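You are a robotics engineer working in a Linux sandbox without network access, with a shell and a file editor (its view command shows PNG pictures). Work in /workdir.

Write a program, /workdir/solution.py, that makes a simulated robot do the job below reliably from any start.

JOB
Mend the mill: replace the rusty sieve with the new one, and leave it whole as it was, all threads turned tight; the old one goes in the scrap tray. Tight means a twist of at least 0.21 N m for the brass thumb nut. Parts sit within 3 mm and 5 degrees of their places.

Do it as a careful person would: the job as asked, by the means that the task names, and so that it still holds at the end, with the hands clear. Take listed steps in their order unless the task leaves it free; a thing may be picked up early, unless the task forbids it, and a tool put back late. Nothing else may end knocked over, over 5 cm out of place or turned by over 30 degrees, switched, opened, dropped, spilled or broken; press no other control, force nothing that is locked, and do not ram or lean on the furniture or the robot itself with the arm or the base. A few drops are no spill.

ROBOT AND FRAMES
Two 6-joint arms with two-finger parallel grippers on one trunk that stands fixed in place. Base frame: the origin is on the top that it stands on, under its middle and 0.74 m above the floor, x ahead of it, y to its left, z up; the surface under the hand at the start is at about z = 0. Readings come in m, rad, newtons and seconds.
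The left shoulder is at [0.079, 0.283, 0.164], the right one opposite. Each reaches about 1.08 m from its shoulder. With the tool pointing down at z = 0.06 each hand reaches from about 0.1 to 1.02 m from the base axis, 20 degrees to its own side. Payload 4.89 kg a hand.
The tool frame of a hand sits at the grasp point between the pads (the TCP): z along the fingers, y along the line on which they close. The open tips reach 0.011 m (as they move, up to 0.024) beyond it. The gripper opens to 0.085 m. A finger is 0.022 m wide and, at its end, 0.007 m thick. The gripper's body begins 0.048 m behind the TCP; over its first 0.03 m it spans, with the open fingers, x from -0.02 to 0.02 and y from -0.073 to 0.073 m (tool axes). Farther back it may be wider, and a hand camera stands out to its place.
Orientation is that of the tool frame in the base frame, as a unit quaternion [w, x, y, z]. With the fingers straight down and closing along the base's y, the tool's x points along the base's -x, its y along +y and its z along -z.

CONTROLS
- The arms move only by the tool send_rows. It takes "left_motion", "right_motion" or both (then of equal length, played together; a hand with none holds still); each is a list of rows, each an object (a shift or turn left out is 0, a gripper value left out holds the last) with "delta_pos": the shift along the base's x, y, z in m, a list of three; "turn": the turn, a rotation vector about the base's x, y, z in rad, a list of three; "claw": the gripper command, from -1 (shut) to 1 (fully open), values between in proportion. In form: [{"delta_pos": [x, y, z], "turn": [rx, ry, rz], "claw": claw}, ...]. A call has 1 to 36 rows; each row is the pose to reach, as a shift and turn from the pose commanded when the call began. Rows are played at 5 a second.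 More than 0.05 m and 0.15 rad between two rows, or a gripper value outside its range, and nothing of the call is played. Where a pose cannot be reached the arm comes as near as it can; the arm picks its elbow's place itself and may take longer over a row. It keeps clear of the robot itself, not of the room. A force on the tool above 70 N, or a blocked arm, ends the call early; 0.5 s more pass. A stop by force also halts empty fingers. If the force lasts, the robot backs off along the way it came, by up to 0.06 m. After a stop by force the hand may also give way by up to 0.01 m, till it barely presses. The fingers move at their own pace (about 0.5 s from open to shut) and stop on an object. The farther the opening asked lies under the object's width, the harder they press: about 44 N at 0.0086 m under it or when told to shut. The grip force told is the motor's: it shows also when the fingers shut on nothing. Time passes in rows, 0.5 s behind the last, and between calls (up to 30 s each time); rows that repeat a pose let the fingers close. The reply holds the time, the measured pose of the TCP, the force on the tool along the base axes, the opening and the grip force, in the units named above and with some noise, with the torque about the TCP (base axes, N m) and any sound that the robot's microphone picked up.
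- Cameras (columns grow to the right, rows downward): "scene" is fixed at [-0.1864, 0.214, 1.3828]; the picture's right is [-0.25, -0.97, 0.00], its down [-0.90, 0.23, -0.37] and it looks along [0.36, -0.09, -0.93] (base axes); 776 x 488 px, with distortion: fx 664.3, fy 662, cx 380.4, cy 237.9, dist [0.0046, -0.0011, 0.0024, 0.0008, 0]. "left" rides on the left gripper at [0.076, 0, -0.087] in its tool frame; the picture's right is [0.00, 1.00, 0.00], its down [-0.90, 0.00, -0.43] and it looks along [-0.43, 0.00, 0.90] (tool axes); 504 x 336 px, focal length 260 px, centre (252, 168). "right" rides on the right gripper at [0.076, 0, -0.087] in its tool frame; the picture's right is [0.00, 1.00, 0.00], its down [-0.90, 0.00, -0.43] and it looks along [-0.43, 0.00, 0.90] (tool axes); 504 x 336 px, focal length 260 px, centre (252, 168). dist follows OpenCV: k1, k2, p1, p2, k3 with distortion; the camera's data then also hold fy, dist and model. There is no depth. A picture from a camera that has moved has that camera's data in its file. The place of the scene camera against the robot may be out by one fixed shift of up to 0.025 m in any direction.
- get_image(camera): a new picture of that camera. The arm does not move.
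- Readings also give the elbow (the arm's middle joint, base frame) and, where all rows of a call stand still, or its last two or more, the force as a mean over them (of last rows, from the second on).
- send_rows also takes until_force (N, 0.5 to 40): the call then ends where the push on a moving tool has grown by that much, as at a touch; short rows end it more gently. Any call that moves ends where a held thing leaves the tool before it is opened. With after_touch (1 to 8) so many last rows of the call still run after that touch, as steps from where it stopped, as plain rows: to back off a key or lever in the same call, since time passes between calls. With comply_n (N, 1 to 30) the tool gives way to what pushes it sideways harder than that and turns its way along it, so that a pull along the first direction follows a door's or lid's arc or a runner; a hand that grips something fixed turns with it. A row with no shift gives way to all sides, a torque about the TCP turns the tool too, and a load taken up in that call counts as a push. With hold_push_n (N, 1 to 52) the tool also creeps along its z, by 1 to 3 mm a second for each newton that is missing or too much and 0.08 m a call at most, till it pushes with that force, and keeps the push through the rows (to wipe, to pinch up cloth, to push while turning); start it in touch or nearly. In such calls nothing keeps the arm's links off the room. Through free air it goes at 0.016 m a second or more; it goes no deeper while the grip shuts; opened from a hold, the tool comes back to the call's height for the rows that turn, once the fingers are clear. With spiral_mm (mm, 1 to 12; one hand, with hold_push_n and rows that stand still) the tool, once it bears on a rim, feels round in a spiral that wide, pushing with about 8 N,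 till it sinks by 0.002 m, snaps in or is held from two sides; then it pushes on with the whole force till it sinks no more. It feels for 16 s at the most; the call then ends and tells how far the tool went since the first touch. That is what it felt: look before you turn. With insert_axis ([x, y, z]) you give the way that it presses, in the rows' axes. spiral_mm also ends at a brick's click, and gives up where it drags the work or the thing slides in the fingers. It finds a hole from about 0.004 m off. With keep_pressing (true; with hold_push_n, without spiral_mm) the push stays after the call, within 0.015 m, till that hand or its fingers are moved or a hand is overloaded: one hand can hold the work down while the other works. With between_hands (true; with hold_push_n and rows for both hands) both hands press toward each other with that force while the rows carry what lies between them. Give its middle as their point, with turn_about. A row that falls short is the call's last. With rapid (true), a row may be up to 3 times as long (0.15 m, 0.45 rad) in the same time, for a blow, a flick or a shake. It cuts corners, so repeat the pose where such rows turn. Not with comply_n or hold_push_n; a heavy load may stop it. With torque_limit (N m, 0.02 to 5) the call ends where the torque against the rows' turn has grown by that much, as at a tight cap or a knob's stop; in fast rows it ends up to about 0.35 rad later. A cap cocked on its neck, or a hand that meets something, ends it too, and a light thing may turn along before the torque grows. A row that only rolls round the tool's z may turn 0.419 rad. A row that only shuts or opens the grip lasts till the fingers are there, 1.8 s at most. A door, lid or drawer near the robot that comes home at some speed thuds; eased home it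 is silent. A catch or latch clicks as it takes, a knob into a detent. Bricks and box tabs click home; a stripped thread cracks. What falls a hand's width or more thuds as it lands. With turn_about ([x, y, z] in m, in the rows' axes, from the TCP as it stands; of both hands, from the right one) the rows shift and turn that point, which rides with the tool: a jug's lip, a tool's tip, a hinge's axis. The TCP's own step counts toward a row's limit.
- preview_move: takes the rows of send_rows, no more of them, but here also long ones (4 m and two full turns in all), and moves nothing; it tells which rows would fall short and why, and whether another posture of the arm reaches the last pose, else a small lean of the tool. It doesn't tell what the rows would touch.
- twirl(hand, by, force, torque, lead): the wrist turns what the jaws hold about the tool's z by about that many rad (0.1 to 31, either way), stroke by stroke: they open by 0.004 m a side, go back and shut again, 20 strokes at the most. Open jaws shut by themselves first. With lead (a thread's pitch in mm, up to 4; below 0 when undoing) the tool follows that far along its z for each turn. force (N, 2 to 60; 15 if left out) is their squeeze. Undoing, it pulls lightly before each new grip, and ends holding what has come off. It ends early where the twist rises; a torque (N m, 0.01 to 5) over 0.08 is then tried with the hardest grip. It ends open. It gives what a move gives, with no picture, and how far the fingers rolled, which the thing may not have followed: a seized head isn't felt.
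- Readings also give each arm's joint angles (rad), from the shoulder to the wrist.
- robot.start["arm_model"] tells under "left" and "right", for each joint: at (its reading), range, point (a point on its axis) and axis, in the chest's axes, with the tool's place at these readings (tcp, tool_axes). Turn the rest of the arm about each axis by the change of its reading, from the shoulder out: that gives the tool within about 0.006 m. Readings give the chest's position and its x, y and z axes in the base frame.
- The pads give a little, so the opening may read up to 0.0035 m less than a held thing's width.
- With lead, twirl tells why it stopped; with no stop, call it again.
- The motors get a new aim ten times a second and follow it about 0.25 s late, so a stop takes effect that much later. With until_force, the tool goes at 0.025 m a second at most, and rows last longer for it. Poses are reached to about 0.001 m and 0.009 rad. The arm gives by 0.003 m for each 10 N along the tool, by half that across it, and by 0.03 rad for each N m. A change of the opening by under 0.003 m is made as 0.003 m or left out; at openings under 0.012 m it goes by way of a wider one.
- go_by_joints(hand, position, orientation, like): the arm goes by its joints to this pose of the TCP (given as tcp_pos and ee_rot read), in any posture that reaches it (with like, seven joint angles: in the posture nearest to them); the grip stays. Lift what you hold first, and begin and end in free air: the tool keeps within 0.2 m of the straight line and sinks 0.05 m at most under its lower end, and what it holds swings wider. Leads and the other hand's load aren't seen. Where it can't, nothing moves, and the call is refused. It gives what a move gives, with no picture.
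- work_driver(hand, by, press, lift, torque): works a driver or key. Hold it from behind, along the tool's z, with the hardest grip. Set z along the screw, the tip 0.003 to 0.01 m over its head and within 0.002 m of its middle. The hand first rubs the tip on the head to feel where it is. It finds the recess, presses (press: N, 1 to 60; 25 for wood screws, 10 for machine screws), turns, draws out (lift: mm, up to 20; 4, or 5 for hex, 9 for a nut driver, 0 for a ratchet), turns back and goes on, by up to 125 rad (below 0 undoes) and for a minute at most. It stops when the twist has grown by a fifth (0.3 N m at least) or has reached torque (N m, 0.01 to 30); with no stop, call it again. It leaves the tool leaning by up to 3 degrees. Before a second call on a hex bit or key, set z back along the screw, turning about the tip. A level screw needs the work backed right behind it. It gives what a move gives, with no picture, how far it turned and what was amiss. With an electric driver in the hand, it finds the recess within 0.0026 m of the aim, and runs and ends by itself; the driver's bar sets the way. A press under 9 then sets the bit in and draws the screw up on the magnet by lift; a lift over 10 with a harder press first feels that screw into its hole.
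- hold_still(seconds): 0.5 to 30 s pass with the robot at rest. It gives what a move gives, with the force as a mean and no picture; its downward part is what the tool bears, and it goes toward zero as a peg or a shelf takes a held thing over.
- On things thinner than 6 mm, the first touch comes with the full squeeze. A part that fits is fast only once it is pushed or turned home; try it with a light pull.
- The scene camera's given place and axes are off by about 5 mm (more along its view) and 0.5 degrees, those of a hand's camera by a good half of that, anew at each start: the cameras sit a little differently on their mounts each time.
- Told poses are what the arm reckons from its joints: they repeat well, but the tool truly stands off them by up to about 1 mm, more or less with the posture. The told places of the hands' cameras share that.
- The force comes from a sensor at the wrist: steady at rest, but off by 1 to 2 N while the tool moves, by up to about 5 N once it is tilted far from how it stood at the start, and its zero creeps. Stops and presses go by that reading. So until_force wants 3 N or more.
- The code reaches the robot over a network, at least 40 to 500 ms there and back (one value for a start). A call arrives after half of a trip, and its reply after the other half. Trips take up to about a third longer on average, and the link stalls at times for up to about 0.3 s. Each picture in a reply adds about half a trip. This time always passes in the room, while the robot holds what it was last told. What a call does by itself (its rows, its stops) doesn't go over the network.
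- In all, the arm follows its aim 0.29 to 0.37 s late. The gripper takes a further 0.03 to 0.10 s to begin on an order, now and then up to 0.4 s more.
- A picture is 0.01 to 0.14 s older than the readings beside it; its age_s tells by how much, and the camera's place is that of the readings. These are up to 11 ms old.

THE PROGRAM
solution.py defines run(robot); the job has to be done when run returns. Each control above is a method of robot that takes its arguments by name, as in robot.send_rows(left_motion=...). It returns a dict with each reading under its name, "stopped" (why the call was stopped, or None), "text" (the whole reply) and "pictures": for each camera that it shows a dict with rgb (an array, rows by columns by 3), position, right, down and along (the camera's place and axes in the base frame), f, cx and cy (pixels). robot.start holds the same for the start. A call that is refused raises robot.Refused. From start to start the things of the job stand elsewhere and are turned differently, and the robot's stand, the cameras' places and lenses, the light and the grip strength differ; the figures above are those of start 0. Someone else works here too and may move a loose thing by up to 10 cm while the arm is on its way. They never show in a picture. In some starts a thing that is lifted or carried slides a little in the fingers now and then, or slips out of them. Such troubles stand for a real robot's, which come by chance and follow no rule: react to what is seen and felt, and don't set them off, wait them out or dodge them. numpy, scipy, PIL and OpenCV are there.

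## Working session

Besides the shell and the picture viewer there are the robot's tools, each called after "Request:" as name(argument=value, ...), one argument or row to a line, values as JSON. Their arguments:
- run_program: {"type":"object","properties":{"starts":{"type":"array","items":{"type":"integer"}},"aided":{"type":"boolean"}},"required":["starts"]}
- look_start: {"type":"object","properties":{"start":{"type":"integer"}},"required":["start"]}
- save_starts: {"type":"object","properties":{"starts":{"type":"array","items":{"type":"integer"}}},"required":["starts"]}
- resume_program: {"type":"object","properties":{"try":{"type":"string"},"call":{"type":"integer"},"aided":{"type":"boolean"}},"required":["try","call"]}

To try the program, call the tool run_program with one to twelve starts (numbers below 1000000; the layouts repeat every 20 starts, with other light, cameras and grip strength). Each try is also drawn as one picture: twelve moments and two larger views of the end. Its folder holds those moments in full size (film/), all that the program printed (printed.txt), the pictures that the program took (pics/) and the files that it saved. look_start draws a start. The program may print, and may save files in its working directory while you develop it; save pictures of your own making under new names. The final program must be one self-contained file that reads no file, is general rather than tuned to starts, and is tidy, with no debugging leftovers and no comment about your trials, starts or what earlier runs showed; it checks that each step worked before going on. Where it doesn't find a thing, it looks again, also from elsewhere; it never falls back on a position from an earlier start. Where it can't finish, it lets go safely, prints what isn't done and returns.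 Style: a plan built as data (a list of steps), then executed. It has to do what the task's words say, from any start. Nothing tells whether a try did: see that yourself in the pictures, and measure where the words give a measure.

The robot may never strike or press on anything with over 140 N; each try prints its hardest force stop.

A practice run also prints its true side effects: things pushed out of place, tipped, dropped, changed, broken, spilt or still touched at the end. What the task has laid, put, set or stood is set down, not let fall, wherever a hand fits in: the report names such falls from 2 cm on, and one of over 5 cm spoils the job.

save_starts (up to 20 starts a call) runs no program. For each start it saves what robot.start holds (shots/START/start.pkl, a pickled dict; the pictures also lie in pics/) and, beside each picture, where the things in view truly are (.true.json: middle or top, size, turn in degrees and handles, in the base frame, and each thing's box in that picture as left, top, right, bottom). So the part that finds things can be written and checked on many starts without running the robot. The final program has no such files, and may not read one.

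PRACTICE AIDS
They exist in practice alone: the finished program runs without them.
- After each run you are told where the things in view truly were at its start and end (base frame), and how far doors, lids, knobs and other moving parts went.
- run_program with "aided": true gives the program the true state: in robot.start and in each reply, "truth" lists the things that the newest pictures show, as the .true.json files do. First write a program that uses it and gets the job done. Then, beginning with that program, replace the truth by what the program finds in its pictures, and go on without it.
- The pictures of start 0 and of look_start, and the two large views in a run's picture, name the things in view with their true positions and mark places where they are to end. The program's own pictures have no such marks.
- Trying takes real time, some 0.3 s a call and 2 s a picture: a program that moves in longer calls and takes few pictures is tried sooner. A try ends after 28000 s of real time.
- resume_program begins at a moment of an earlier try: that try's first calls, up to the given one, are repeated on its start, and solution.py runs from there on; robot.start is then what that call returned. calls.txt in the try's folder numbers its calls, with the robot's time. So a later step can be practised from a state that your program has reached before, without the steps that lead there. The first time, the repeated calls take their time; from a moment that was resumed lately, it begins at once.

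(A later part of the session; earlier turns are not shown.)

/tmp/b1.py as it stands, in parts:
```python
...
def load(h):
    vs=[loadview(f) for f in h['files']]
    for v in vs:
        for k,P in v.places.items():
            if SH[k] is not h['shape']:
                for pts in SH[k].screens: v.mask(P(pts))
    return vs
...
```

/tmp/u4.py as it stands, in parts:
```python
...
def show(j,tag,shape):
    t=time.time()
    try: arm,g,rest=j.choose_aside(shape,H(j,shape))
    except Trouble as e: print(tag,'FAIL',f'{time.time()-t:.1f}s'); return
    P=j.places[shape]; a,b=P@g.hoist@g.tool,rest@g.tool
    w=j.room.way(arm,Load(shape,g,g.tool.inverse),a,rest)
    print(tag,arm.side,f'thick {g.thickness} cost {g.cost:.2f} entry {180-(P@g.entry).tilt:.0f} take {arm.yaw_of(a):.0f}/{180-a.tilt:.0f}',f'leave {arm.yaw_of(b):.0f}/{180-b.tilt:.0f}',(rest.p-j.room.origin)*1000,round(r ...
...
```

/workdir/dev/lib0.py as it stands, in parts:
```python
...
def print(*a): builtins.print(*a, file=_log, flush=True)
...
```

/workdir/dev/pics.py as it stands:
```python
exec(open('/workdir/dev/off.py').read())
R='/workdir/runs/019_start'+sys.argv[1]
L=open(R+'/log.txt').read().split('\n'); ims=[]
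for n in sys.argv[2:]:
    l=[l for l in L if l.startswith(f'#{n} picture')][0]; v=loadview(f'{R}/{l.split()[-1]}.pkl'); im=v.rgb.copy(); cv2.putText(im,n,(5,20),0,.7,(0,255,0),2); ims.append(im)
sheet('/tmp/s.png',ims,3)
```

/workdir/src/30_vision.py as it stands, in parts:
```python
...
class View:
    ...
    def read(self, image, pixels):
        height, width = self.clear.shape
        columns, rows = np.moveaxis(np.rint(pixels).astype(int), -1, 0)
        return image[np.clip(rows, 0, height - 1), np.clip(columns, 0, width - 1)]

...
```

View /tmp/s.png

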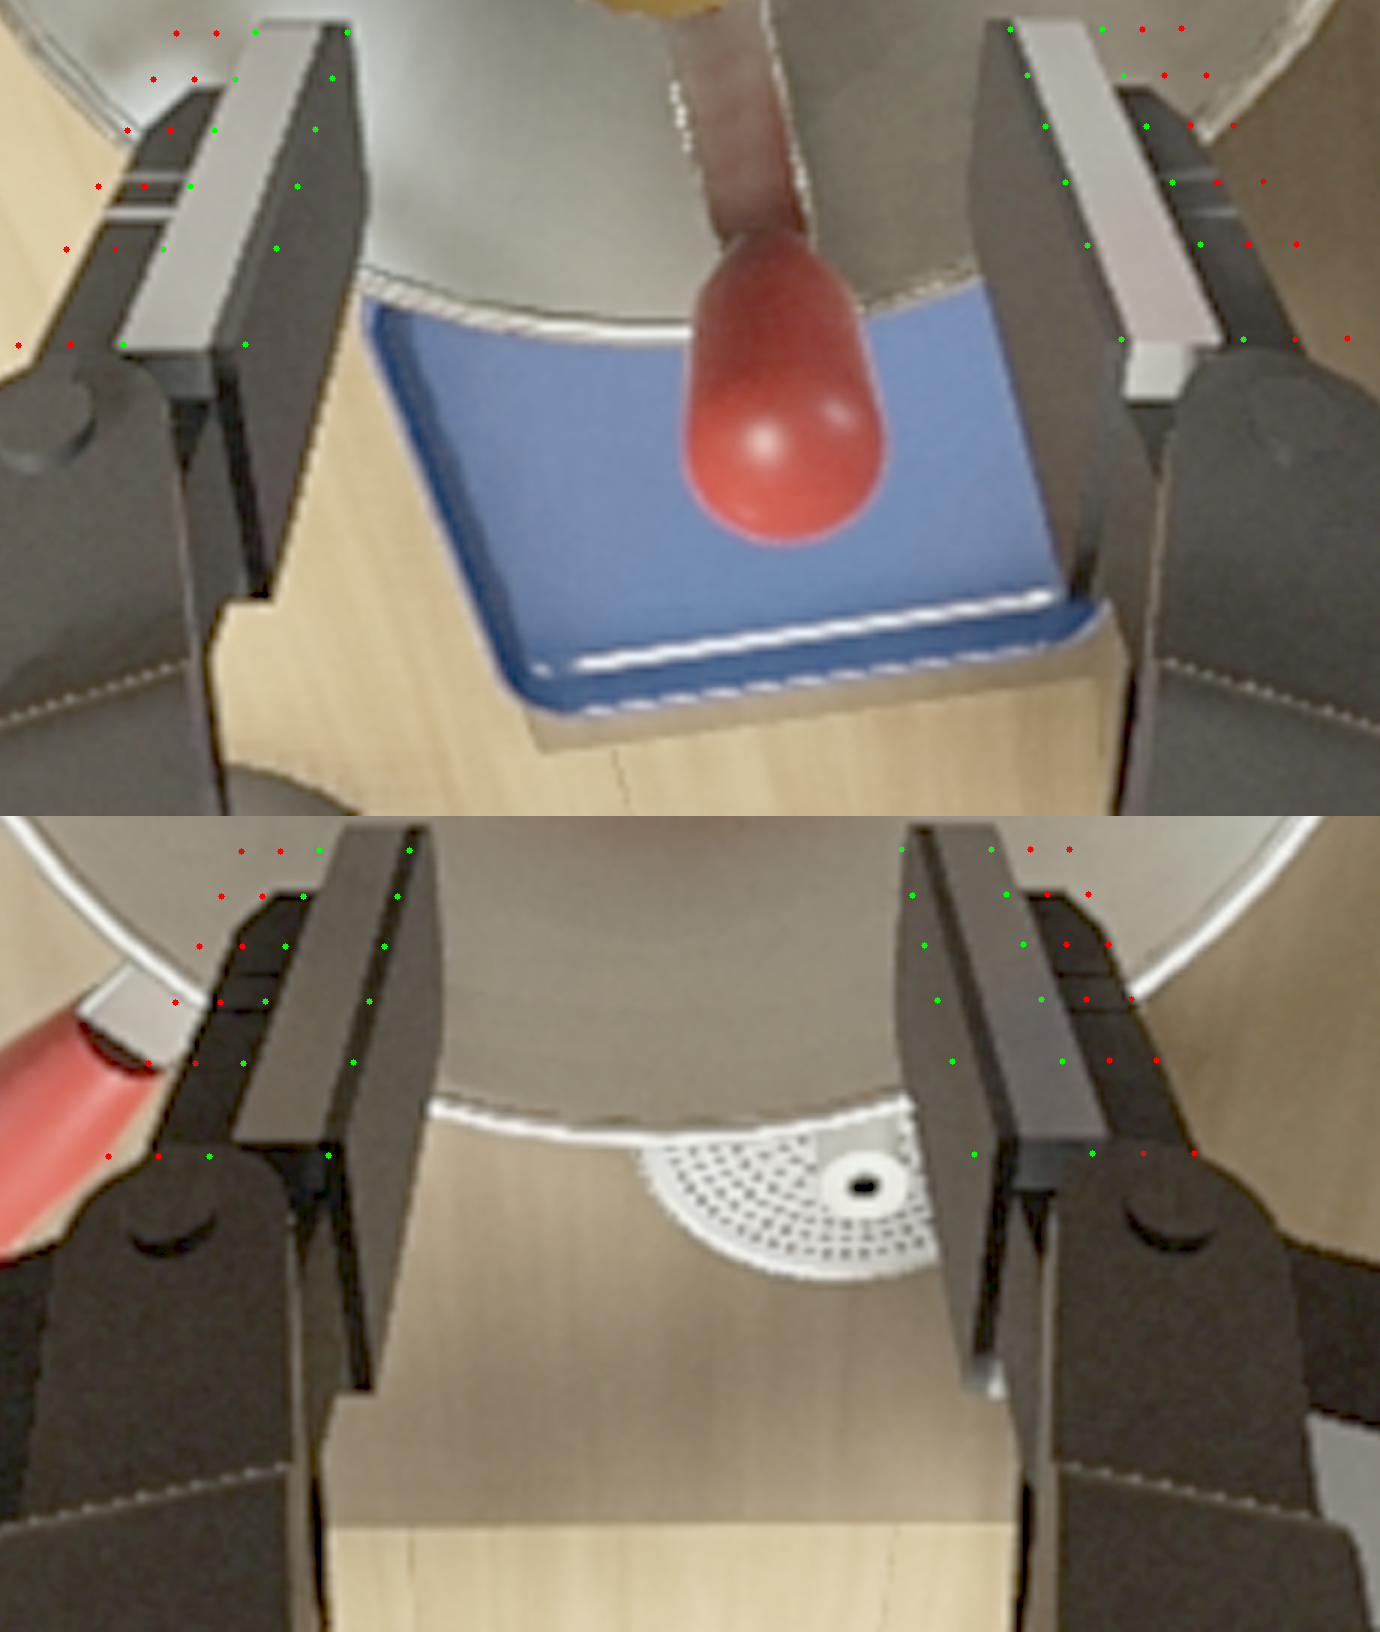

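```bash
cd /workdir && python3 dev/pics.py 42 125 129 132 136 148 153; python3 - <<'E'
import pickle,glob
L=open('/workdir/runs/019_start42/log.txt').read().split('\n')
for n in (125,136,148,153):
    l=[l for l in L if l.startswith(f'#{n} picture')][0]; p=pickle.load(open(f'/workdir/runs/019_start42/{l.split()[-1]}.pkl','rb'))
    print(n,[(t['name'],t.get('centre'),t.get('tilt')) for t in p['truth'] if any(k in t['name'] for k in ('bowl','nut','mill crank','rusty'))])
E
```

```text
125 [('vegetable mill bowl', [0.317, 0.019, 0.085], 0), ('mill crank', [0.295, -0.023, 0.114], 1), ('brass thumb nut', [0.31, -0.044, 0.063], 179), ('rusty sieve', [0.294, -0.006, 0.06], 0)]
136 [('vegetable mill bowl', [0.317, 0.019, 0.085], 0), ('mill crank', [0.296, -0.023, 0.114], 1), ('brass thumb nut', [0.31, -0.044, 0.063], 179), ('rusty sieve', [0.294, -0.006, 0.06], 0)]
148 [('vegetable mill bowl', [0.388, 0.01, 0.079], 68), ('mill crank', [0.477, -0.239, 0.034], 116), ('brass thumb nut', [0.382, -0.02, 0.036], 13), ('rusty sieve', [0.35, -0.007, 0.083], 68)]
153 [('vegetable mill bowl', [0.388, 0.01, 0.079], 68), ('mill crank', [0.477, -0.239, 0.034], 116), ('brass thumb nut', [0.382, -0.02, 0.036], 13), ('rusty sieve', [0.35, -0.007, 0.083], 68)]
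```

View /tmp/s.png

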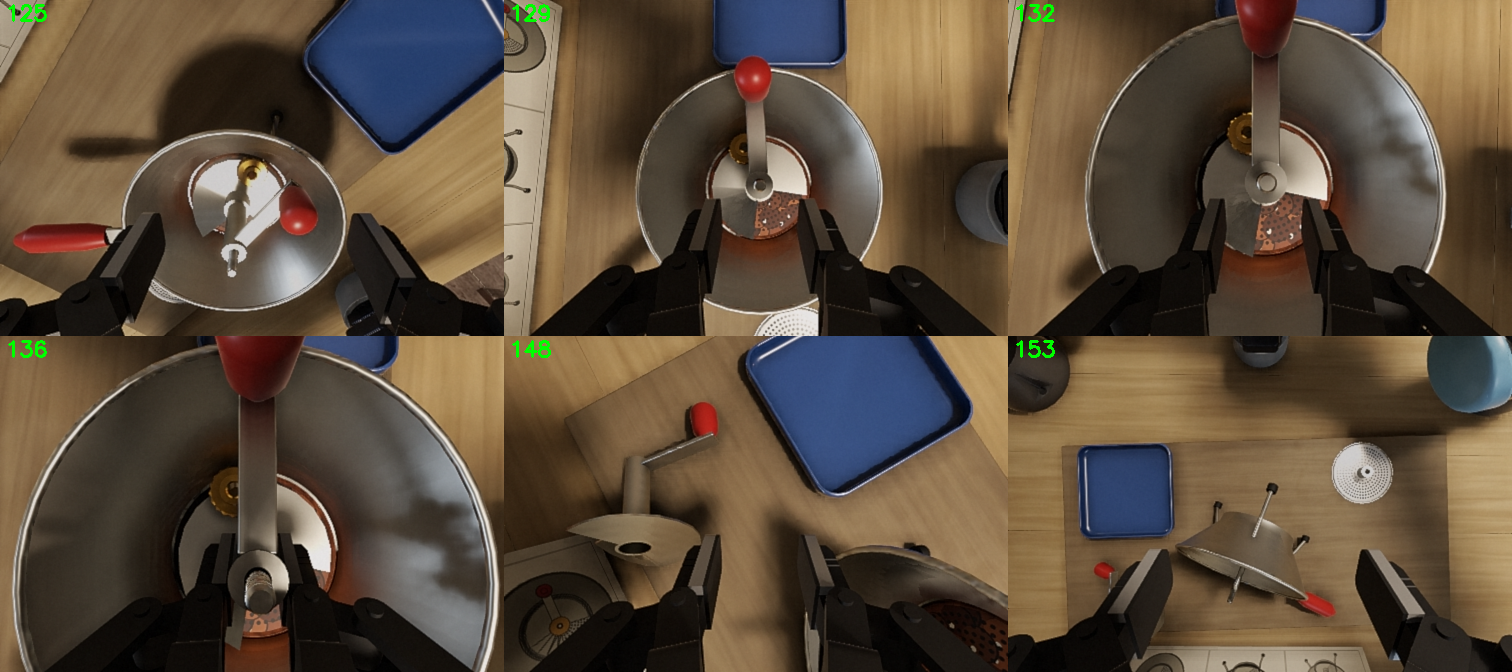

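```bash
cd /workdir && sed -n '134,140p' runs/019_start42/calls.txt | cut -c1-150; cat > solution.py <<'E'
import cv2
def run(robot):
    for cam in ('right','scene'):
        r=robot.get_image(camera=cam); cv2.imwrite(cam+'_probe.png',r['pictures'][cam]['rgb'][:,:,::-1])
        print([(t['name'],t.get('centre'),t.get('tilt')) for t in r['truth'] if any(k in t['name'] for k in ('bowl','thumb','mill crank','rusty'))])
E
```

```text
134 299.1 s send_rows
135 300.5 s send_rows
136 300.9 s get_image
137 307.1 s send_rows
138 310.1 s send_rows
139 316.0 s send_rows
140 316.4 s preview_move
```

Request:
resume_program(
  try="019_start42",
  call=137,
  aided=true,
)

```text
start 42: the program ran to its end; ended at 308 s after 2 calls; force stops 0; side effects: vm crank is still touched; picture: runs/020_start42/film.png
truly, at the start (base frame, m): vegetable mill bowl middle [0.317, 0.02, 0.085], turned -88.0 degrees; new sieve middle [0.242, 0.183, 0.024], turned -88.0 degrees; mill crank middle [0.294, -0.022, 0.114], turned -88.0 degrees; brass thumb nut middle [0.294, -0.005, 0.146], turned -88.0 degrees; rusty sieve middle [0.294, -0.005, 0.06], turned -88.0 degrees; scrap top [0.277, -0.231, 0.016], turned -88.0 degrees; leaflet middle [0.655, -0.02, 0.133], turned -90.0 degrees; cheese mill middle [0.885, -0.338, 0.245], turned 90.0 degrees; scrap tray middle [0.277, -0.231, 0.021], turned -88.0 degrees; cheese dish middle [0.885, -0.25, 0.14], turned 90.0 degrees
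truly, at the end (base frame, m): vegetable mill bowl middle [0.317, 0.019, 0.085], turned -87.0 degrees; new sieve middle [0.242, 0.183, 0.024], turned -88.0 degrees; mill crank middle [0.296, -0.023, 0.206], turned -85.0 degrees; brass thumb nut middle [0.31, -0.044, 0.155], turned 60.0 degrees; rusty sieve middle [0.294, -0.006, 0.06], turned -87.0 degrees; scrap top [0.277, -0.231, 0.016], turned -88.0 degrees; mill board middle [0.354, -0.003, 0.006], turned -88.0 degrees; scrap tray middle [0.277, -0.231, 0.021], turned -88.0 degrees; leaflet middle [0.655, -0.02, 0.133], turned -90.0 degrees
[('vegetable mill bowl', [0.317, 0.019, 0.085], 0), ('mill crank', [0.296, -0.023, 0.206], 1), ('brass thumb nut', [0.31, -0.044, 0.155], 179), ('rusty sieve', [0.294, -0.006, 0.06], 0)]
[('vegetable mill bowl', [0.317, 0.019, 0.085], 0), ('mill crank', [0.296, -0.023, 0.206], 1), ('brass thumb nut', [0.31, -0.044, 0.155], 179), ('rusty sieve', [0.294, -0.006, 0.06], 0)]
```

```bash
cd /workdir && cat > dev/sh.sh <<'E'
# show RUN PATTERN LINES [occurrence] [width]
show(){ awk -v p="$2" 'index($0,p){c++} c>='${4:-1}'{print; if(++n>='$3')exit}' /workdir/runs/$1/log.txt | grep -v " picture \| preview " | sed 's/stopped in row \([0-9]*\) ([a-z]* hand): /STOP\1 /; s/ cpu=[0-9]*//; s/until_force/uf/; s/  */ /g' | cut -c1-${5:-150}; }
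stars(){ grep '^\*' /workdir/runs/$1/log.txt | awk -v p="$2" 'index($0,p){c++} c>=1{print; if(++n>='$3')exit}' | sed 's/ cpu=[0-9]*//; s/  */ /g' | cut -c1-${4:-150}; }
E
. dev/sh.sh; stars 019_start32 "DROP (" 48
```

```text
* DROP ('rusty sieve', 'off') at r=0.081
* !!!!! put the rusty sieve in the scrap tray: the rusty sieve slipped out of the fingers
* mill mill p=[286.9 1. 0. ] yaw=0.0 tilt=0.0 merit=0.91 ERR=[ 0.4 -1.1 0. ] trueyaw=-92.0 truetilt=0
* hunt far rusty sieve p=[273.5 -42.4 84.2] yaw=147.8 tilt=140.9 merit=0.96 ERR=[ -4. -14.5 -15.1] trueyaw=-86.0 truetilt=38
* hunt near rusty sieve p=[272.8 -43.1 83.6] yaw=163.1 tilt=142.5 merit=0.96 ERR=[ -4.4 -15.1 -15.9] trueyaw=-86.0 truetilt=38
* choose right margin 0.002 thick 0.004 cost 3.42 take 23/55 leave 87/60 exits 3 rusty sieve p=[ 422.9 -177.1 39. ] yaw=-36.3 tilt=30.0 merit=0.00
* confirm rusty sieve p=[272.4 -43. 84.1] yaw=163.0 tilt=142.9 merit=0.88 ERR=[ -4.8 -14.9 -15.5] trueyaw=-86.0 truetilt=38
* confirm rusty sieve p=[273. -43.3 84.1] yaw=162.9 tilt=142.5 merit=0.89 ERR=[ -4.3 -15.3 -15.4] trueyaw=-86.0 truetilt=38
* confirm rusty sieve p=[273.1 -29. 98.6] yaw=176.1 tilt=127.9 merit=0.25 ERR=[ 4.2 -36.4 -30.8] trueyaw=-86.0 truetilt=47
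* hunt far rusty sieve p=[ 282.1 -169.9 29.3] yaw=116.9 tilt=14.0 merit=0.84 ERR=[-0.1 -0.6 -0.1] trueyaw=-83.0 truetilt=15
* !!!!! put the rusty sieve in the scrap tray: the right hand was held up on its way
* mill mill p=[ 425.3 -167.4 0. ] yaw=0.0 tilt=0.0 merit=0.37 ERR=[ 26.5 -13. 0. ] trueyaw=-80.0 truetilt=79
* mill mill p=[ 238.7 -197. 0. ] yaw=0.0 tilt=0.0 merit=0.28 ERR=[-160.1 -42.5 0. ] trueyaw=-80.0 truetilt=79
* mill mill p=[500.3 26.3 0. ] yaw=0.0 tilt=0.0 merit=0.32 ERR=[101.5 180.8 0. ] trueyaw=-80.0 truetilt=79
* mill mill p=[694.4 143.7 0. ] yaw=0.0 tilt=0.0 merit=0.46 ERR=[295.7 298.1 0. ] trueyaw=-80.0 truetilt=79
* handle 0.20 mill p=[694.4 143.7 0. ] yaw=42.6 tilt=0.0 merit=0.00 ERR=[295.7 298.1 0. ] trueyaw=-80.0 truetilt=79
* hunt far rusty sieve p=[ 282.9 -171.4 33.4] yaw=150.4 tilt=164.7 merit=1.07 ERR=[ 3.4 3.4 -19.2] trueyaw=-83.0 truetilt=15
* !!!!! put the rusty sieve in the scrap tray: the right hand was held up on its way
* mill mill p=[ 424.5 -177.8 0. ] yaw=0.0 tilt=0.0 merit=0.42 ERR=[ 24.8 -23.4 0. ] trueyaw=-80.0 truetilt=79
* mill mill p=[ 329. -231.1 0. ] yaw=0.0 tilt=0.0 merit=0.27 ERR=[-70.8 -76.6 0. ] trueyaw=-80.0 truetilt=79
* mill mill p=[500.1 25.9 0. ] yaw=0.0 tilt=0.0 merit=0.32 ERR=[100.4 180.3 0. ] trueyaw=-80.0 truetilt=79
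* mill mill p=[ 658.2 -106.6 0. ] yaw=0.0 tilt=0.0 merit=0.38 ERR=[258.4 47.9 0. ] trueyaw=-80.0 truetilt=79
* hunt far rusty sieve p=[ 283.1 -171.3 33.1] yaw=-120.3 tilt=165.1 merit=1.07 ERR=[ 3.5 3.4 -19.5] trueyaw=-83.0 truetilt=15
* !!!!! put the rusty sieve in the scrap tray: the right hand was held up on its way
* mill mill p=[ 424.4 -178.3 0. ] yaw=0.0 tilt=0.0 merit=0.39 ERR=[ 24.1 -23.6 0. ] trueyaw=-79.0 truetilt=78
* mill mill p=[498.8 -70.5 0. ] yaw=0.0 tilt=0.0 merit=0.29 ERR=[98.5 84.3 0. ] trueyaw=-79.0 truetilt=78
* mill mill p=[500.2 40.4 0. ] yaw=0.0 tilt=0.0 merit=0.24 ERR=[100. 195.1 0. ] trueyaw=-79.0 truetilt=78
* mill mill p=[ 657.1 -106.7 0. ] yaw=0.0 tilt=0.0 merit=0.40 ERR=[256.9 48.1 0. ] trueyaw=-79.0 truetilt=78
* hunt far rusty sieve p=[ 283.1 -171.4 33.1] yaw=-119.4 tilt=165.4 merit=1.08 ERR=[ 3.5 3.3 -19.5] trueyaw=-83.0 truetilt=15
* !!!!! put the rusty sieve in the scrap tray: the right hand was held up on its way
* mill mill p=[ 424.4 -176.9 0. ] yaw=0.0 tilt=0.0 merit=0.40 ERR=[ 24.1 -22.1 0. ] trueyaw=-79.0 truetilt=78
* mill mill p=[ 243.1 -196.7 0. ] yaw=0.0 tilt=0.0 merit=0.27 ERR=[-157.2 -41.9 0. ] trueyaw=-79.0 truetilt=78
* mill mill p=[500.5 28.5 0. ] yaw=0.0 tilt=0.0 merit=0.32 ERR=[100.3 183.3 0. ] trueyaw=-79.0 truetilt=78
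* mill mill p=[654.8 28.3 0. ] yaw=0.0 tilt=0.0 merit=0.40 ERR=[254.6 183.1 0. ] trueyaw=-79.0 truetilt=78
* hunt far rusty sieve p=[ 282.8 -171.6 32.9] yaw=-0.7 tilt=165.0 merit=1.06 ERR=[ 3.3 3.2 -19.7] trueyaw=-83.0 truetilt=15
* !!!!! put the rusty sieve in the scrap tray: the right hand was held up on its way
* mill mill p=[ 424.7 -177.1 0. ] yaw=0.0 tilt=0.0 merit=0.43 ERR=[ 24.4 -22.3 0. ] trueyaw=-79.0 truetilt=78
* mill mill p=[ 329.3 -230.8 0. ] yaw=0.0 tilt=0.0 merit=0.28 ERR=[-71. -76. 0.] trueyaw=-79.0 truetilt=78
* mill mill p=[500.5 26.4 0. ] yaw=0.0 tilt=0.0 merit=0.29 ERR=[100.2 181.2 0. ] trueyaw=-79.0 truetilt=78
* mill mill p=[654.8 28.8 0. ] yaw=0.0 tilt=0.0 merit=0.41 ERR=[254.6 183.6 0. ] trueyaw=-79.0 truetilt=78
* hunt far rusty sieve p=[ 282.8 -171.4 33.1] yaw=-149.0 tilt=165.4 merit=1.06 ERR=[ 3.2 3.3 -19.6] trueyaw=-83.0 truetilt=15
* !!!!! put the rusty sieve in the scrap tray: the right hand was held up on its way
* mill mill p=[ 424.4 -177.6 0. ] yaw=0.0 tilt=0.0 merit=0.41 ERR=[ 24.1 -22.8 0. ] trueyaw=-79.0 truetilt=78
* mill mill p=[ 242.6 -196.5 0. ] yaw=0.0 tilt=0.0 merit=0.29 ERR=[-157.7 -41.7 0. ] trueyaw=-79.0 truetilt=78
* mill mill p=[500.7 25.8 0. ] yaw=0.0 tilt=0.0 merit=0.35 ERR=[100.4 180.6 0. ] trueyaw=-79.0 truetilt=78
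* mill mill p=[654.8 28.6 0. ] yaw=0.0 tilt=0.0 merit=0.38 ERR=[254.6 183.3 0. ] trueyaw=-79.0 truetilt=78
* hunt far rusty sieve p=[ 282.9 -171.5 32.8] yaw=93.4 tilt=165.4 merit=1.07 ERR=[ 3.4 3.1 -19.9] trueyaw=-83.0 truetilt=15
* !!!!! put the rusty sieve in the scrap tray: the right hand was held up on its way
```

```bash
cd /workdir && . dev/sh.sh; show 019_start32 "choose right margin 0.002 thick 0.004" 42 | head -34; echo; stars 019_start34 "DROP ('rusty" 14
```

```text
* choose right margin 0.002 thick 0.004 cost 3.42 take 23/55 leave 87/60 exits 3 rusty sieve p=[ 422.9 -177.1 39. ] yaw=-36.3 tilt=30.0 merit=0.00
#269 [543] r [284.8 -65.2 214.5] yaw=135/0 w=84.8 F=[0.6, -0.4, -0.4] Mz=-0.01 
#270 [548] r [351.2 -94.9 214.9] yaw=23/55 w=22.0 F=[-2.4, 0.1, -1.2] Mz=-0.11 
* confirm rusty sieve p=[272.4 -43. 84.1] yaw=163.0 tilt=142.9 merit=0.88 ERR=[ -4.8 -14.9 -15.5] trueyaw=-86.0 truetilt=38
#272 [550] r [351.1 -94.9 214.9] yaw=23/55 w=22.0 F=[-2.5, 0.1, -0.9] Mz=-0.13 
#273 [554] r [350.6 -94.9 132.7] yaw=23/55 w=22.0 F=[-2.3, 0.1, -1.0] Mz=-0.11 {'uf': 6} 
* confirm rusty sieve p=[273. -43.3 84.1] yaw=162.9 tilt=142.5 merit=0.89 ERR=[ -4.3 -15.3 -15.4] trueyaw=-86.0 truetilt=38
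#275 [555] r [351.3 -96.3 132.7] yaw=23/55 w=22.0 F=[-2.5, 0.1, -1.4] Mz=-0.1 
#276 [558] r [321.8 -80.8 110.4] yaw=23/55 w=22.0 F=[-2.0, -0.2, -1.2] Mz=-0.12 {'uf': 5} 
#277 [560] r [319.3 -53.6 133.1] yaw=23/55 w=22.4 F=[-1.1, -1.1, -1.8] Mz=-0.12 {'uf': 6} 
#278 [562] r [319.3 -54. 133.1] yaw=22/55 w=7.6 F=[-2.4, 0.0, -1.0] Mz=-0.12 
* confirm rusty sieve p=[273.1 -29. 98.6] yaw=176.1 tilt=127.9 merit=0.25 ERR=[ 4.2 -36.4 -30.8] trueyaw=-86.0 truetilt=47
#280 [564] r [318.5 -53.7 133.9] yaw=22/54 w=7.6 F=[-2.5, -0.4, -7.1] Mz=-0.15 {'uf': 5} STOP3 the force on the tool changed 
#281 [566] r [319.2 -53.5 134. ] yaw=23/55 w=7.6 F=[-2.5, 0.0, -7.0] Mz=-0.14 {'uf': 5} 
#282 [567] r [319.9 -54.4 139.5] yaw=23/56 w=7.6 F=[-2.3, 0.3, -7.2] Mz=-0.11 {'uf': 5} 
#283 [569] r [333.3 -68. 139.3] yaw=23/56 w=7.2 F=[-2.6, 0.5, -7.1] Mz=-0.06 {'uf': 5} 
#284 [575] r [333.1 -68.3 243.9] yaw=23/56 w=5.6 F=[-2.5, -0.2, -7.5] Mz=-0.14 {'uf': 5} 
#285 [580] r [ 369.2 -175.6 226.6] yaw=88/60 w=4.8 F=[3.5, -1.2, -2.6] Mz=0.09 
#286 [582] r [ 369. -177.9 195.5] yaw=87/62 w=4.8 F=[4.0, -1.4, -2.8] Mz=0.13 STOP4 the force on the tool passed stops so far: 1, the hardest at 85 N
#287 [583] r [ 368.5 -178.5 195. ] yaw=87/62 w=4.8 F=[4.5, -2.2, -1.3] Mz=0.19 {'uf': 4} STOP2 the force on the tool changed stops so far: 1, the hard
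#288 [584] r [ 368.7 -178.7 195.1] yaw=87/62 w=4.8 F=[4.2, -2.0, -2.0] Mz=0.17 {'uf': 3.5} STOP2 the force on the tool changed stops so far: 1, the ha
#289 [585] r [ 367.6 -178.3 196.4] yaw=86/62 w=23.2 F=[2.6, -1.9, 5.1] Mz=0.06 stops so far: 1, the hardest at 85 N
#290 [586] r [ 333.4 -176.5 213.2] yaw=87/62 w=21.6 F=[4.0, -1.8, 2.6] Mz=0.17 STOP4 the held thing left the tool; stops so far: 1, the hardest at 85 
#292 [591] r [ 458.6 -180.6 276.3] yaw=-0/25 w=85.3 F=[-1.1, -0.2, -1.0] Mz=-0.04 stops so far: 1, the hardest at 85 N
#295 [596] r [ 439.3 -143.4 274.1] yaw=-105/0 w=85.3 F=[0.5, -0.9, -0.1] Mz=0.0 stops so far: 1, the hardest at 85 N
#298 [600] r [ 389.6 -190.7 274. ] yaw=15/0 w=85.3 F=[1.0, 0.0, -0.1] Mz=-0.03 stops so far: 1, the hardest at 85 N
#301 [604] r [ 455.3 -209.9 273.9] yaw=135/0 w=85.3 F=[0.2, -0.6, 0.1] Mz=-0.01 stops so far: 1, the hardest at 85 N
* hunt far rusty sieve p=[ 282.1 -169.9 29.3] yaw=116.9 tilt=14.0 merit=0.84 ERR=[-0.1 -0.6 -0.1] trueyaw=-83.0 truetilt=15
#304 [616] r [ 311.9 -172.1 214.8] yaw=0/25 w=85.3 F=[-0.8, -0.7, -0.5] Mz=-0.04 stops so far: 1, the hardest at 85 N
#305 [619] r [ 312.2 -171.3 151.1] yaw=0/25 w=85.3 F=[-0.8, -1.3, 1.6] Mz=-0.1 {'uf': 6} STOP8 the force on the tool changed stops so far: 1, the hard
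* !!!!! put the rusty sieve in the scrap tray: the right hand was held up on its way
#306 [620] r [ 312. -171.2 151.2] yaw=0/25 w=85.3 F=[-0.5, -1.1, 1.4] Mz=-0.09 stops so far: 1, the hardest at 85 N
#307 [623] r [ 328.3 -171.5 187. ] yaw=0/25 w=85.3 F=[-1.4, -0.3, -0.8] Mz=-0.04 {'uf': 8} stops so far: 1, the hardest at 85 N
#308 [624] r [ 328. -171.7 214.6] yaw=0/25 w=85.3 F=[-0.6, -0.5, -1.1] Mz=-0.06 stops so far: 1, the hardest at 85 N

* DROP ('rusty sieve', 'off') at r=0.155
* !!!!! put the rusty sieve in the scrap tray: the rusty sieve slipped out of the fingers
* mill mill p=[239.6 42.9 0. ] yaw=0.0 tilt=0.0 merit=0.92 ERR=[-0.5 1.4 0. ] trueyaw=-93.0 truetilt=0
* hunt far rusty sieve p=[ 238.7 -187.5 42.6] yaw=36.3 tilt=175.2 merit=1.13 ERR=[-0.2 1.5 2.6] trueyaw=118.0 truetilt=180
* hunt near rusty sieve p=[ 238.7 -187.8 42.3] yaw=46.7 tilt=177.6 merit=1.11 ERR=[-0.2 1.7 2.4] trueyaw=118.0 truetilt=180
* choose right margin 0.002 thick 0.004 cost 3.75 take 46/53 leave 148/60 exits 1 rusty sieve p=[397.5 18.2 39. ] yaw=148.4 tilt=30.0 merit=0.00
* confirm rusty sieve p=[ 239.8 -189.5 41.5] yaw=46.7 tilt=178.7 merit=1.10 ERR=[0.9 0.3 1.5] trueyaw=118.0 truetilt=180
* confirm rusty sieve p=[ 239.5 -188.9 42.1] yaw=46.8 tilt=179.2 merit=0.96 ERR=[0.6 1. 2.1] trueyaw=118.0 truetilt=180
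* confirm rusty sieve p=[ 230.4 -181. 73.3] yaw=46.8 tilt=144.4 merit=0.46 ERR=[-3.5 3.2 35.5] trueyaw=119.0 truetilt=180
* hunt far rusty sieve p=[ 240.8 -184.8 41.6] yaw=138.4 tilt=176.8 merit=1.16 ERR=[0.2 2.9 1.6] trueyaw=118.0 truetilt=180
* hunt near rusty sieve p=[ 240.7 -185.9 42. ] yaw=-20.2 tilt=178.4 merit=1.12 ERR=[0.5 1.8 2. ] trueyaw=118.0 truetilt=180
* choose right margin 0.0005 thick 0.004 cost 3.55 take 24/54 leave 163/60 exits 1 rusty sieve p=[399. 17.6 39. ] yaw=-155.7 tilt=30.0 merit=0.00
* confirm rusty sieve p=[ 240.9 -187. 41.5] yaw=-20.2 tilt=179.2 merit=1.07 ERR=[0.8 0.9 1.5] trueyaw=118.0 truetilt=180
* confirm rusty sieve p=[ 240.8 -186.5 42.2] yaw=-20.2 tilt=179.7 merit=0.95 ERR=[0.8 1.4 2.2] trueyaw=118.0 truetilt=180
```

```bash
cd /workdir && . dev/sh.sh; stars 019_start35 "DROP (" 200 140 | grep -v "^\* mill mill\|^\* handle\|hunt far\|^\* sink\|^\* hover\|^\* held" | head -62
```

```text
* DROP ('thumb nut', 'off') at r=0.099
* !!!!! unscrew the thumb nut: the thumb nut slipped out of the fingers
* hunt near thumb nut p=[386.3 -63.8 9.7] yaw=-143.4 tilt=4.6 merit=1.01 ERR=[ 0.9 0.9 -2.8] trueyaw=-21.0 truetilt=180
* ===== lay the thumb nut aside
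* choose right margin 0.005 thick 0.032 cost 0.30 take 7/30 leave 2/30 exits 3 thumb nut p=[415.2 -93.5 12. ] yaw=-147.8 tilt=0.0 merit=0.00
* confirm thumb nut p=[387.6 -64.4 12. ] yaw=-143.4 tilt=0.0 merit=1.08 ERR=[ 1.6 0.6 -0.5] trueyaw=-21.0 truetilt=180
* confirm thumb nut p=[387.6 -64.3 12. ] yaw=-143.4 tilt=0.0 merit=1.03 ERR=[ 1.6 0.7 -0.5] trueyaw=-21.0 truetilt=180
* confirm thumb nut p=[387.2 -64.4 12. ] yaw=-143.4 tilt=0.0 merit=0.89 ERR=[ 1.2 0.6 -0.5] trueyaw=-21.0 truetilt=180
* confirm thumb nut p=[416.1 -93.3 12. ] yaw=-147.9 tilt=0.0 merit=1.07 ERR=[ 2.1 -0.3 -0.5] trueyaw=-25.0 truetilt=180
* ===== lay the crank aside
* choose right margin 0.005 thick 0.02 cost 0.00 take 92/0 leave 62/0 exits 1 crank p=[ 455.2 -193.5 12. ] yaw=-117.8 tilt=0.0 merit=0.00
* confirm crank p=[296.2 24.5 54. ] yaw=-87.1 tilt=0.0 merit=0.85 ERR=[ 1. -0.5 -0. ] trueyaw=-87.0 truetilt=1
* confirm crank p=[296.2 24. 54. ] yaw=-87.6 tilt=0.0 merit=0.94 ERR=[ 1. -0.9 -0. ] trueyaw=-87.0 truetilt=1
* confirm crank p=[297. 25.3 54. ] yaw=-88.6 tilt=0.0 merit=0.84 ERR=[ 1.4 0.3 -0. ] trueyaw=-88.0 truetilt=0
* confirm crank p=[ 454.9 -192.7 12. ] yaw=-117.3 tilt=0.0 merit=1.09 ERR=[1.1 0.2 0. ] trueyaw=-116.0 truetilt=0
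* ===== put the rusty sieve in the scrap tray
* tray scrap tray p=[ 280.4 -202.6 16. ] yaw=1.9 tilt=0.0 merit=1.23 ERR=[ 2.4 -1.6 0. ] trueyaw=-88.0 truetilt=None
* choose right margin 0.005 thick 0.02 cost 0.00 take 30/30 leave 30/30 exits 1 rusty sieve p=[ 280.4 -202.6 16. ] yaw=0.0 tilt=0.0 merit=0.
* confirm rusty sieve p=[295.6 24.1 48. ] yaw=0.0 tilt=0.0 merit=0.94 ERR=[ 0.6 -0.9 0. ] trueyaw=-88.0 truetilt=0
* confirm rusty sieve p=[296.1 25.5 48. ] yaw=0.0 tilt=0.0 merit=0.96 ERR=[1.1 0.5 0. ] trueyaw=-88.0 truetilt=0
* confirm rusty sieve p=[295.8 25. 48. ] yaw=0.0 tilt=0.0 merit=0.93 ERR=[0.8 1. 0. ] trueyaw=-84.0 truetilt=0
* confirm rusty sieve p=[ 280.6 -203.1 16. ] yaw=0.0 tilt=0.0 merit=1.13 ERR=[ 0.6 -0.1 0. ] trueyaw=-84.0 truetilt=0
* tray scrap tray p=[ 280.3 -202.6 16. ] yaw=2.0 tilt=0.0 merit=1.14 ERR=[ 2.3 -1.6 0. ] trueyaw=-88.0 truetilt=None
* ===== seat the new sieve
* choose left margin 0.005 thick 0.02 cost 0.00 take 0/30 leave 0/30 exits 1 new sieve p=[295.8 25. 48. ] yaw=0.0 tilt=0.0 merit=0.00
* confirm new sieve p=[240.2 211.9 12. ] yaw=0.0 tilt=0.0 merit=1.10 ERR=[-1.8 -1.1 0. ] trueyaw=-88.0 truetilt=0
* confirm new sieve p=[240.7 212. 12. ] yaw=0.0 tilt=0.0 merit=1.14 ERR=[-1.3 -1. 0. ] trueyaw=-88.0 truetilt=0
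* confirm new sieve p=[240.7 211.5 12. ] yaw=0.0 tilt=0.0 merit=1.13 ERR=[-1.3 -0.5 0. ] trueyaw=-88.0 truetilt=0
* DROP ('new sieve', 'on') at r=0.048
* !!!!! seat the new sieve: the new sieve slipped out of the fingers
* hunt near new sieve p=[287.3 23.7 70.2] yaw=99.0 tilt=86.3 merit=0.60 ERR=[-0.7 -0.8 0.9] trueyaw=-88.0 truetilt=90
* choose left margin 0.002 thick 0.02 cost 0.30 take 3/26 leave 62/60 exits 1 new sieve p=[335.2 246.5 12. ] yaw=-147.8 tilt=0.0 merit=0.00
* confirm new sieve p=[287.3 23.3 70.3] yaw=98.1 tilt=86.7 merit=0.72 ERR=[-0.6 -1.1 1. ] trueyaw=-88.0 truetilt=90
* confirm new sieve p=[287. 23.3 70. ] yaw=98.0 tilt=87.0 merit=0.45 ERR=[-1. -1.2 0.6] trueyaw=-88.0 truetilt=90
* confirm new sieve p=[287.2 23.7 70.3] yaw=98.0 tilt=87.1 merit=0.05 ERR=[-0.7 0.1 -0.1] trueyaw=-87.0 truetilt=90
* hunt near new sieve p=[334.4 245.9 11.5] yaw=7.3 tilt=0.8 merit=1.07 ERR=[-0.5 -1.2 -0.5] trueyaw=-12.0 truetilt=0
* choose left margin 0.005 thick 0.02 cost 0.00 take 7/30 leave 0/30 exits 1 new sieve p=[295.8 25. 48. ] yaw=0.0 tilt=0.0 merit=0.00
* confirm new sieve p=[334. 245.6 12. ] yaw=7.3 tilt=0.0 merit=1.10 ERR=[-1. -1.4 0. ] trueyaw=-12.0 truetilt=0
* confirm new sieve p=[334.3 246.1 12. ] yaw=7.3 tilt=0.0 merit=1.12 ERR=[-0.7 -0.9 0. ] trueyaw=-12.0 truetilt=0
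* confirm new sieve p=[334.5 245.6 12. ] yaw=7.3 tilt=0.0 merit=1.09 ERR=[-1.5 -0.4 0. ] trueyaw=-14.0 truetilt=0
* confirm new sieve p=[293.6 24.3 48. ] yaw=0.0 tilt=0.0 merit=0.85 ERR=[-2.4 0.3 0. ] trueyaw=-21.0 truetilt=0
* ===== put the crank back
* choose right margin 0.005 thick 0.02 cost 0.00 take 63/0 leave 92/0 exits 1 crank p=[293.6 24.3 54. ] yaw=-87.8 tilt=0.0 merit=0.00
* confirm crank p=[ 454.7 -192.8 12. ] yaw=-117.6 tilt=0.0 merit=1.00 ERR=[0.8 0.1 0. ] trueyaw=-116.0 truetilt=0
* confirm crank p=[ 454.9 -192.7 12. ] yaw=-117.2 tilt=0.0 merit=1.08 ERR=[1.1 0.2 0. ] trueyaw=-116.0 truetilt=0
* confirm crank p=[ 456.2 -192.8 12. ] yaw=-118.2 tilt=0.0 merit=1.03 ERR=[1.2 1.3 0. ] trueyaw=-118.0 truetilt=0
* confirm crank p=[296.8 23.1 54. ] yaw=-86.9 tilt=0.0 merit=0.86 ERR=[ 0.8 -0.9 -0. ] trueyaw=-86.0 truetilt=1
* ===== put the thumb nut on the post
* choose right margin 0.005 thick 0.032 cost 0.00 take 2/0 leave 0/0 exits 1 thumb nut p=[296.8 23.1 146. ] yaw=-150.0 tilt=0.0 merit=0.00
* confirm thumb nut p=[414.5 -93.6 12. ] yaw=-147.9 tilt=0.0 merit=1.01 ERR=[ 0.5 -0.6 -0.5] trueyaw=-25.0 truetilt=180
* confirm thumb nut p=[ 406.8 -105.2 12. ] yaw=-147.9 tilt=0.0 merit=0.14 ERR=[-81.2 -28.2 -0.5] trueyaw=-18.0 truetilt=180
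* !!!!! put the thumb nut on the post: the thumb nut is not where it was expected
* hunt near thumb nut p=[488.5 -76.1 7.4] yaw=-177.5 tilt=2.1 merit=0.85 ERR=[ 0.7 0.6 -5.1] trueyaw=-18.0 truetilt=180
* choose right margin 0.005 thick 0.032 cost 0.00 take 32/2 leave 32/0 exits 1 thumb nut p=[ 455.2 -193.5 12. ] yaw=-177.8 tilt=0.0 merit=0.
* confirm thumb nut p=[488.2 -76.2 7.4] yaw=-177.5 tilt=2.1 merit=1.04 ERR=[ 0.4 0.5 -5.1] trueyaw=-18.0 truetilt=180
* confirm thumb nut p=[487.9 -76.4 7.4] yaw=-177.5 tilt=2.3 merit=0.81 ERR=[ 0.1 0.3 -5.1] trueyaw=-18.0 truetilt=180
* confirm thumb nut p=[487.9 -76.6 7.6] yaw=-177.5 tilt=2.4 merit=0.58 ERR=[ 0. 0.1 -4.9] trueyaw=-17.0 truetilt=180
* confirm thumb nut p=[ 454. -193.9 12. ] yaw=-177.5 tilt=0.0 merit=0.84 ERR=[-1. -1.9 -0.5] trueyaw=-15.0 truetilt=180
* choose right margin 0.005 thick 0.032 cost 0.00 take 32/0 leave 30/0 exits 1 thumb nut p=[296.8 23.1 146. ] yaw=180.0 tilt=0.0 merit=0.00
* confirm thumb nut p=[ 455.3 -193. 12. ] yaw=-177.5 tilt=0.0 merit=0.99 ERR=[ 0.3 -1. -0.5] trueyaw=-15.0 truetilt=180
* confirm thumb nut p=[ 453.8 -193.9 12. ] yaw=-177.5 tilt=0.0 merit=0.82 ERR=[-1.2 -1.9 -0.5] trueyaw=-15.0 truetilt=180
* confirm thumb nut p=[ 456.5 -192.7 12. ] yaw=-177.5 tilt=0.0 merit=0.80 ERR=[ 0.5 0.3 -0.5] trueyaw=-15.0 truetilt=180
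```

```bash
cd /workdir && . dev/sh.sh; show 019_start34 "choose right margin 0.002 thick 0.004" 24 | sed -n '4,18p'; stars 019_start34 "choose right margin 0.0005 thick 0.004" 30 130 | grep -v "mill mill\|hunt far" | tail -n +4 | head -14; echo ---37; stars 019_start37 "DROP (" 16 140| grep -v "mill mill\|hunt far"; echo ---39; stars 019_start39 "DROP (" 6 140; echo ---41; stars 019_start41 "DROP (" 60 140| grep -v "mill mill\|hunt far"
```

```text
#353 [678] r [ 309. -253.9 215.6] yaw=46/54 w=21.5 F=[-1.7, 1.4, -1.1] Mz=-0.03 
#354 [684] r [ 308.9 -253.8 80.2] yaw=46/54 w=21.5 F=[-0.9, 1.5, -0.2] Mz=0.05 {'uf': 6} 
* confirm rusty sieve p=[ 239.5 -188.9 42.1] yaw=46.8 tilt=179.2 merit=0.96 ERR=[0.6 1. 2.1] trueyaw=118.0 truetilt=180
#356 [687] r [ 285.5 -232.4 58.6] yaw=47/54 w=21.2 F=[-1.3, 1.7, 1.6] Mz=-0.01 {'uf': 5} STOP6 the force on the tool changed 
#357 [691] r [ 268.5 -216.5 106.9] yaw=47/54 w=21.5 F=[-1.0, 1.8, -1.1] Mz=0.05 {'uf': 6} 
#358 [692] r [ 268.6 -216.5 106.9] yaw=47/54 w=0.0 F=[-1.0, 1.5, -1.0] Mz=0.03 
* confirm rusty sieve p=[ 230.4 -181. 73.3] yaw=46.8 tilt=144.4 merit=0.46 ERR=[-3.5 3.2 35.5] trueyaw=119.0 truetilt=180
#360 [696] r [ 268.6 -216.4 157.5] yaw=47/54 w=0.0 F=[-1.7, 1.5, -1.2] Mz=-0.04 {'uf': 5} 
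#361 [702] r [369.3 -26.3 150.3] yaw=149/60 w=0.0 F=[-0.8, 1.6, 1.6] Mz=-0.17 
#362 [704] r [370. -25.9 107.4] yaw=149/60 w=0.0 F=[-0.3, 1.7, 1.4] Mz=-0.12 
#363 [706] r [370.1 -26.2 82.7] yaw=149/60 w=0.0 F=[-0.8, 1.1, 1.9] Mz=-0.13 {'uf': 4} 
#364 [710] r [370.1 -26.6 54. ] yaw=149/60 w=0.0 F=[-0.7, 1.7, 1.1] Mz=-0.16 {'uf': 3.5} 
#365 [711] r [370. -26.6 54. ] yaw=149/60 w=22.0 F=[-0.6, 1.8, 1.0] Mz=-0.15 
#366 [712] r [352.2 -55.4 74.2] yaw=149/60 w=22.0 F=[-1.0, 1.8, 0.6] Mz=-0.23 
#368 [714] r [351.6 -56.4 214.6] yaw=149/60 w=22.0 F=[-1.7, 1.9, 0.2] Mz=-0.29 
* confirm rusty sieve p=[ 236.4 -176.5 73.1] yaw=-14.8 tilt=145.5 merit=0.42 ERR=[-2.9 1.3 35.3] trueyaw=126.0 truetilt=180
* hunt near rusty sieve p=[ 242.4 -181.8 42.1] yaw=-144.3 tilt=178.2 merit=1.11 ERR=[0.1 1.9 2.2] trueyaw=126.0 truetilt=180
* choose right margin 0.0005 thick 0.004 cost 3.55 take 82/54 leave 13/60 exits 1 rusty sieve p=[402.1 17.5 39. ] yaw=-125.7 tilt=
* confirm rusty sieve p=[ 240.8 -183.2 42.2] yaw=-144.3 tilt=179.1 merit=1.15 ERR=[-1.3 0.7 2.2] trueyaw=126.0 truetilt=180
* confirm rusty sieve p=[ 240.8 -183.2 42.1] yaw=-144.3 tilt=178.9 merit=0.99 ERR=[-1.4 0.8 2.1] trueyaw=126.0 truetilt=180
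* confirm rusty sieve p=[ 252.6 -185.4 73.4] yaw=-138.9 tilt=144.2 merit=0.36 ERR=[-2.2 -0.1 35.7] trueyaw=126.0 truetilt=180
* hunt near rusty sieve p=[ 247.9 -182.7 42. ] yaw=96.7 tilt=178.4 merit=1.12 ERR=[-0.3 1. 2. ] trueyaw=126.0 truetilt=180
* choose right margin 0.0005 thick 0.004 cost 3.55 take 21/54 leave 163/60 exits 1 rusty sieve p=[399. 17.6 39. ] yaw=90.6 tilt=30
* confirm rusty sieve p=[ 248.2 -183.7 41.5] yaw=96.7 tilt=179.4 merit=1.07 ERR=[0.2 0.2 1.5] trueyaw=126.0 truetilt=180
* confirm rusty sieve p=[ 248. -183.1 42.1] yaw=96.7 tilt=179.7 merit=0.94 ERR=[-0. 0.9 2.1] trueyaw=126.0 truetilt=180
* confirm rusty sieve p=[ 244.2 -172. 74. ] yaw=93.8 tilt=145.1 merit=0.69 ERR=[-1.4 5.6 36.1] trueyaw=126.0 truetilt=180
* hunt near rusty sieve p=[ 248. -182.7 42. ] yaw=45.8 tilt=178.4 merit=1.13 ERR=[-0.2 1. 2. ] trueyaw=126.0 truetilt=180
* !!!!! put the rusty sieve in the scrap tray: there is no room to move the rusty sieve
* !!!!! put the rusty sieve in the scrap tray: there is no room to move the rusty sieve
---37
* DROP ('thumb nut', 'off') at r=0.093
* !!!!! unscrew the thumb nut: the thumb nut slipped out of the fingers
* hunt near thumb nut p=[266.6 20.1 52.8] yaw=3.2 tilt=5.3 merit=0.84 ERR=[ 0.6 0.3 -2.8] trueyaw=-81.0 truetilt=179
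* ===== lay the thumb nut aside
* choose right margin 0.005 thick 0.02 cost 0.30 take 120/30 leave 41/41 exits 1 crank p=[ 402.9 -188.7 61.1] yaw=171.5 tilt=60.0 merit=0.00
* confirm crank p=[237.2 27.6 54. ] yaw=-88.8 tilt=0.0 merit=0.63 ERR=[ 0.5 -1.4 -0. ] trueyaw=-89.0 truetilt=1
* confirm crank p=[237.2 28.2 54. ] yaw=-89.1 tilt=0.0 merit=0.70 ERR=[ 0.5 -0.8 -0. ] trueyaw=-89.0 truetilt=1
* confirm crank p=[236.9 28.3 54. ] yaw=-88.7 tilt=0.0 merit=0.82 ERR=[ 0.3 -0.7 -0. ] trueyaw=-89.0 truetilt=1
* !!!!! lay the thumb nut aside: there is no way for the crank
* choose right margin 0.005 thick 0.02 cost 0.30 take 121/30 leave 60/30 exits 1 crank p=[ 395.5 -212.5 12. ] yaw=-150.1 tilt=0.0 merit=0.00
* DROP ('crank', 'off') at r=0.135
* hunt near thumb nut p=[ 274.8 -104.2 20.4] yaw=-53.4 tilt=45.5 merit=0.47 ERR=[ 0.9 0.7 -1.7] trueyaw=-20.0 truetilt=90
---39
* DROP ('new sieve', 'on') at r=0.137
* !!!!! seat the new sieve: the new sieve slipped out of the fingers
* mill mill p=[237.6 27.9 0. ] yaw=0.0 tilt=0.0 merit=0.98 ERR=[0.7 1.2 0. ] trueyaw=-91.0 truetilt=0
* hunt far new sieve p=[-3.2 -4.5 52.9] yaw=-168.1 tilt=171.2 merit=0.65 ERR=[ -67.9 -224.3 26. ] trueyaw=-157.0 truetilt=154
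* hunt near new sieve p=[ 2.5 0.9 25.6] yaw=65.9 tilt=154.9 merit=0.51 ERR=[ -67.6 -216.6 -0.3] trueyaw=-157.0 truetilt=154
* hunt far new sieve p=[238.9 23.7 42.3] yaw=20.9 tilt=164.9 merit=0.81 ERR=[ 174.5 -197.4 15.7] trueyaw=-157.0 truetilt=154
---41
* DROP ('new sieve', 'on') at r=0.097
* !!!!! seat the new sieve: the new sieve slipped out of the fingers
* hunt near new sieve p=[-39.2 -33.8 59.9] yaw=-178.2 tilt=78.9 merit=0.62 ERR=[-215.6 -265.5 35.2] trueyaw=84.0 truetilt=154
* !!!!! seat the new sieve: there is no room to move the new sieve
* !!!!! seat the new sieve: there is no room to move the new sieve
* !!!!! seat the new sieve: there is no room to move the new sieve
* !!!!! seat the new sieve: there is no room to move the new sieve
* !!!!! seat the new sieve: there is no room to move the new sieve
* choose left margin 0.005 thick 0.02 cost 0.60 take -121/69 leave -60/30 exits 1 new sieve p=[369.8 295.8 39. ] yaw=-59.8 tilt=30.0 merit=0
* confirm new sieve p=[-37.9 -34.7 58.5] yaw=-178.6 tilt=79.1 merit=0.39 ERR=[-214.3 -266.5 33.8] trueyaw=84.0 truetilt=154
* confirm new sieve p=[-39.1 -35.2 59.5] yaw=-177.4 tilt=77.8 merit=0.14 ERR=[-215.4 -266.9 35.1] trueyaw=84.0 truetilt=154
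* !!!!! seat the new sieve: the new sieve is not where it was expected
* hunt near new sieve p=[-46.8 7.9 83.1] yaw=163.6 tilt=139.7 merit=0.58 ERR=[-223.4 -219.8 46.9] trueyaw=84.0 truetilt=154
* choose right margin 0.002 thick 0.004 cost 3.75 take 50/54 leave 120/40 exits 1 new sieve p=[364.9 286. 53.4] yaw=30.2 tilt=50.0 merit=0.0
* confirm new sieve p=[-47.8 7.7 83.6] yaw=163.8 tilt=139.6 merit=0.36 ERR=[-224.3 -220.1 47.5] trueyaw=84.0 truetilt=154
* confirm new sieve p=[-48.2 7.7 83.3] yaw=164.5 tilt=139.3 merit=0.47 ERR=[-224.5 -220.2 47.2] trueyaw=84.0 truetilt=154
* !!!!! seat the new sieve: the fingers did not get to the new sieve
```

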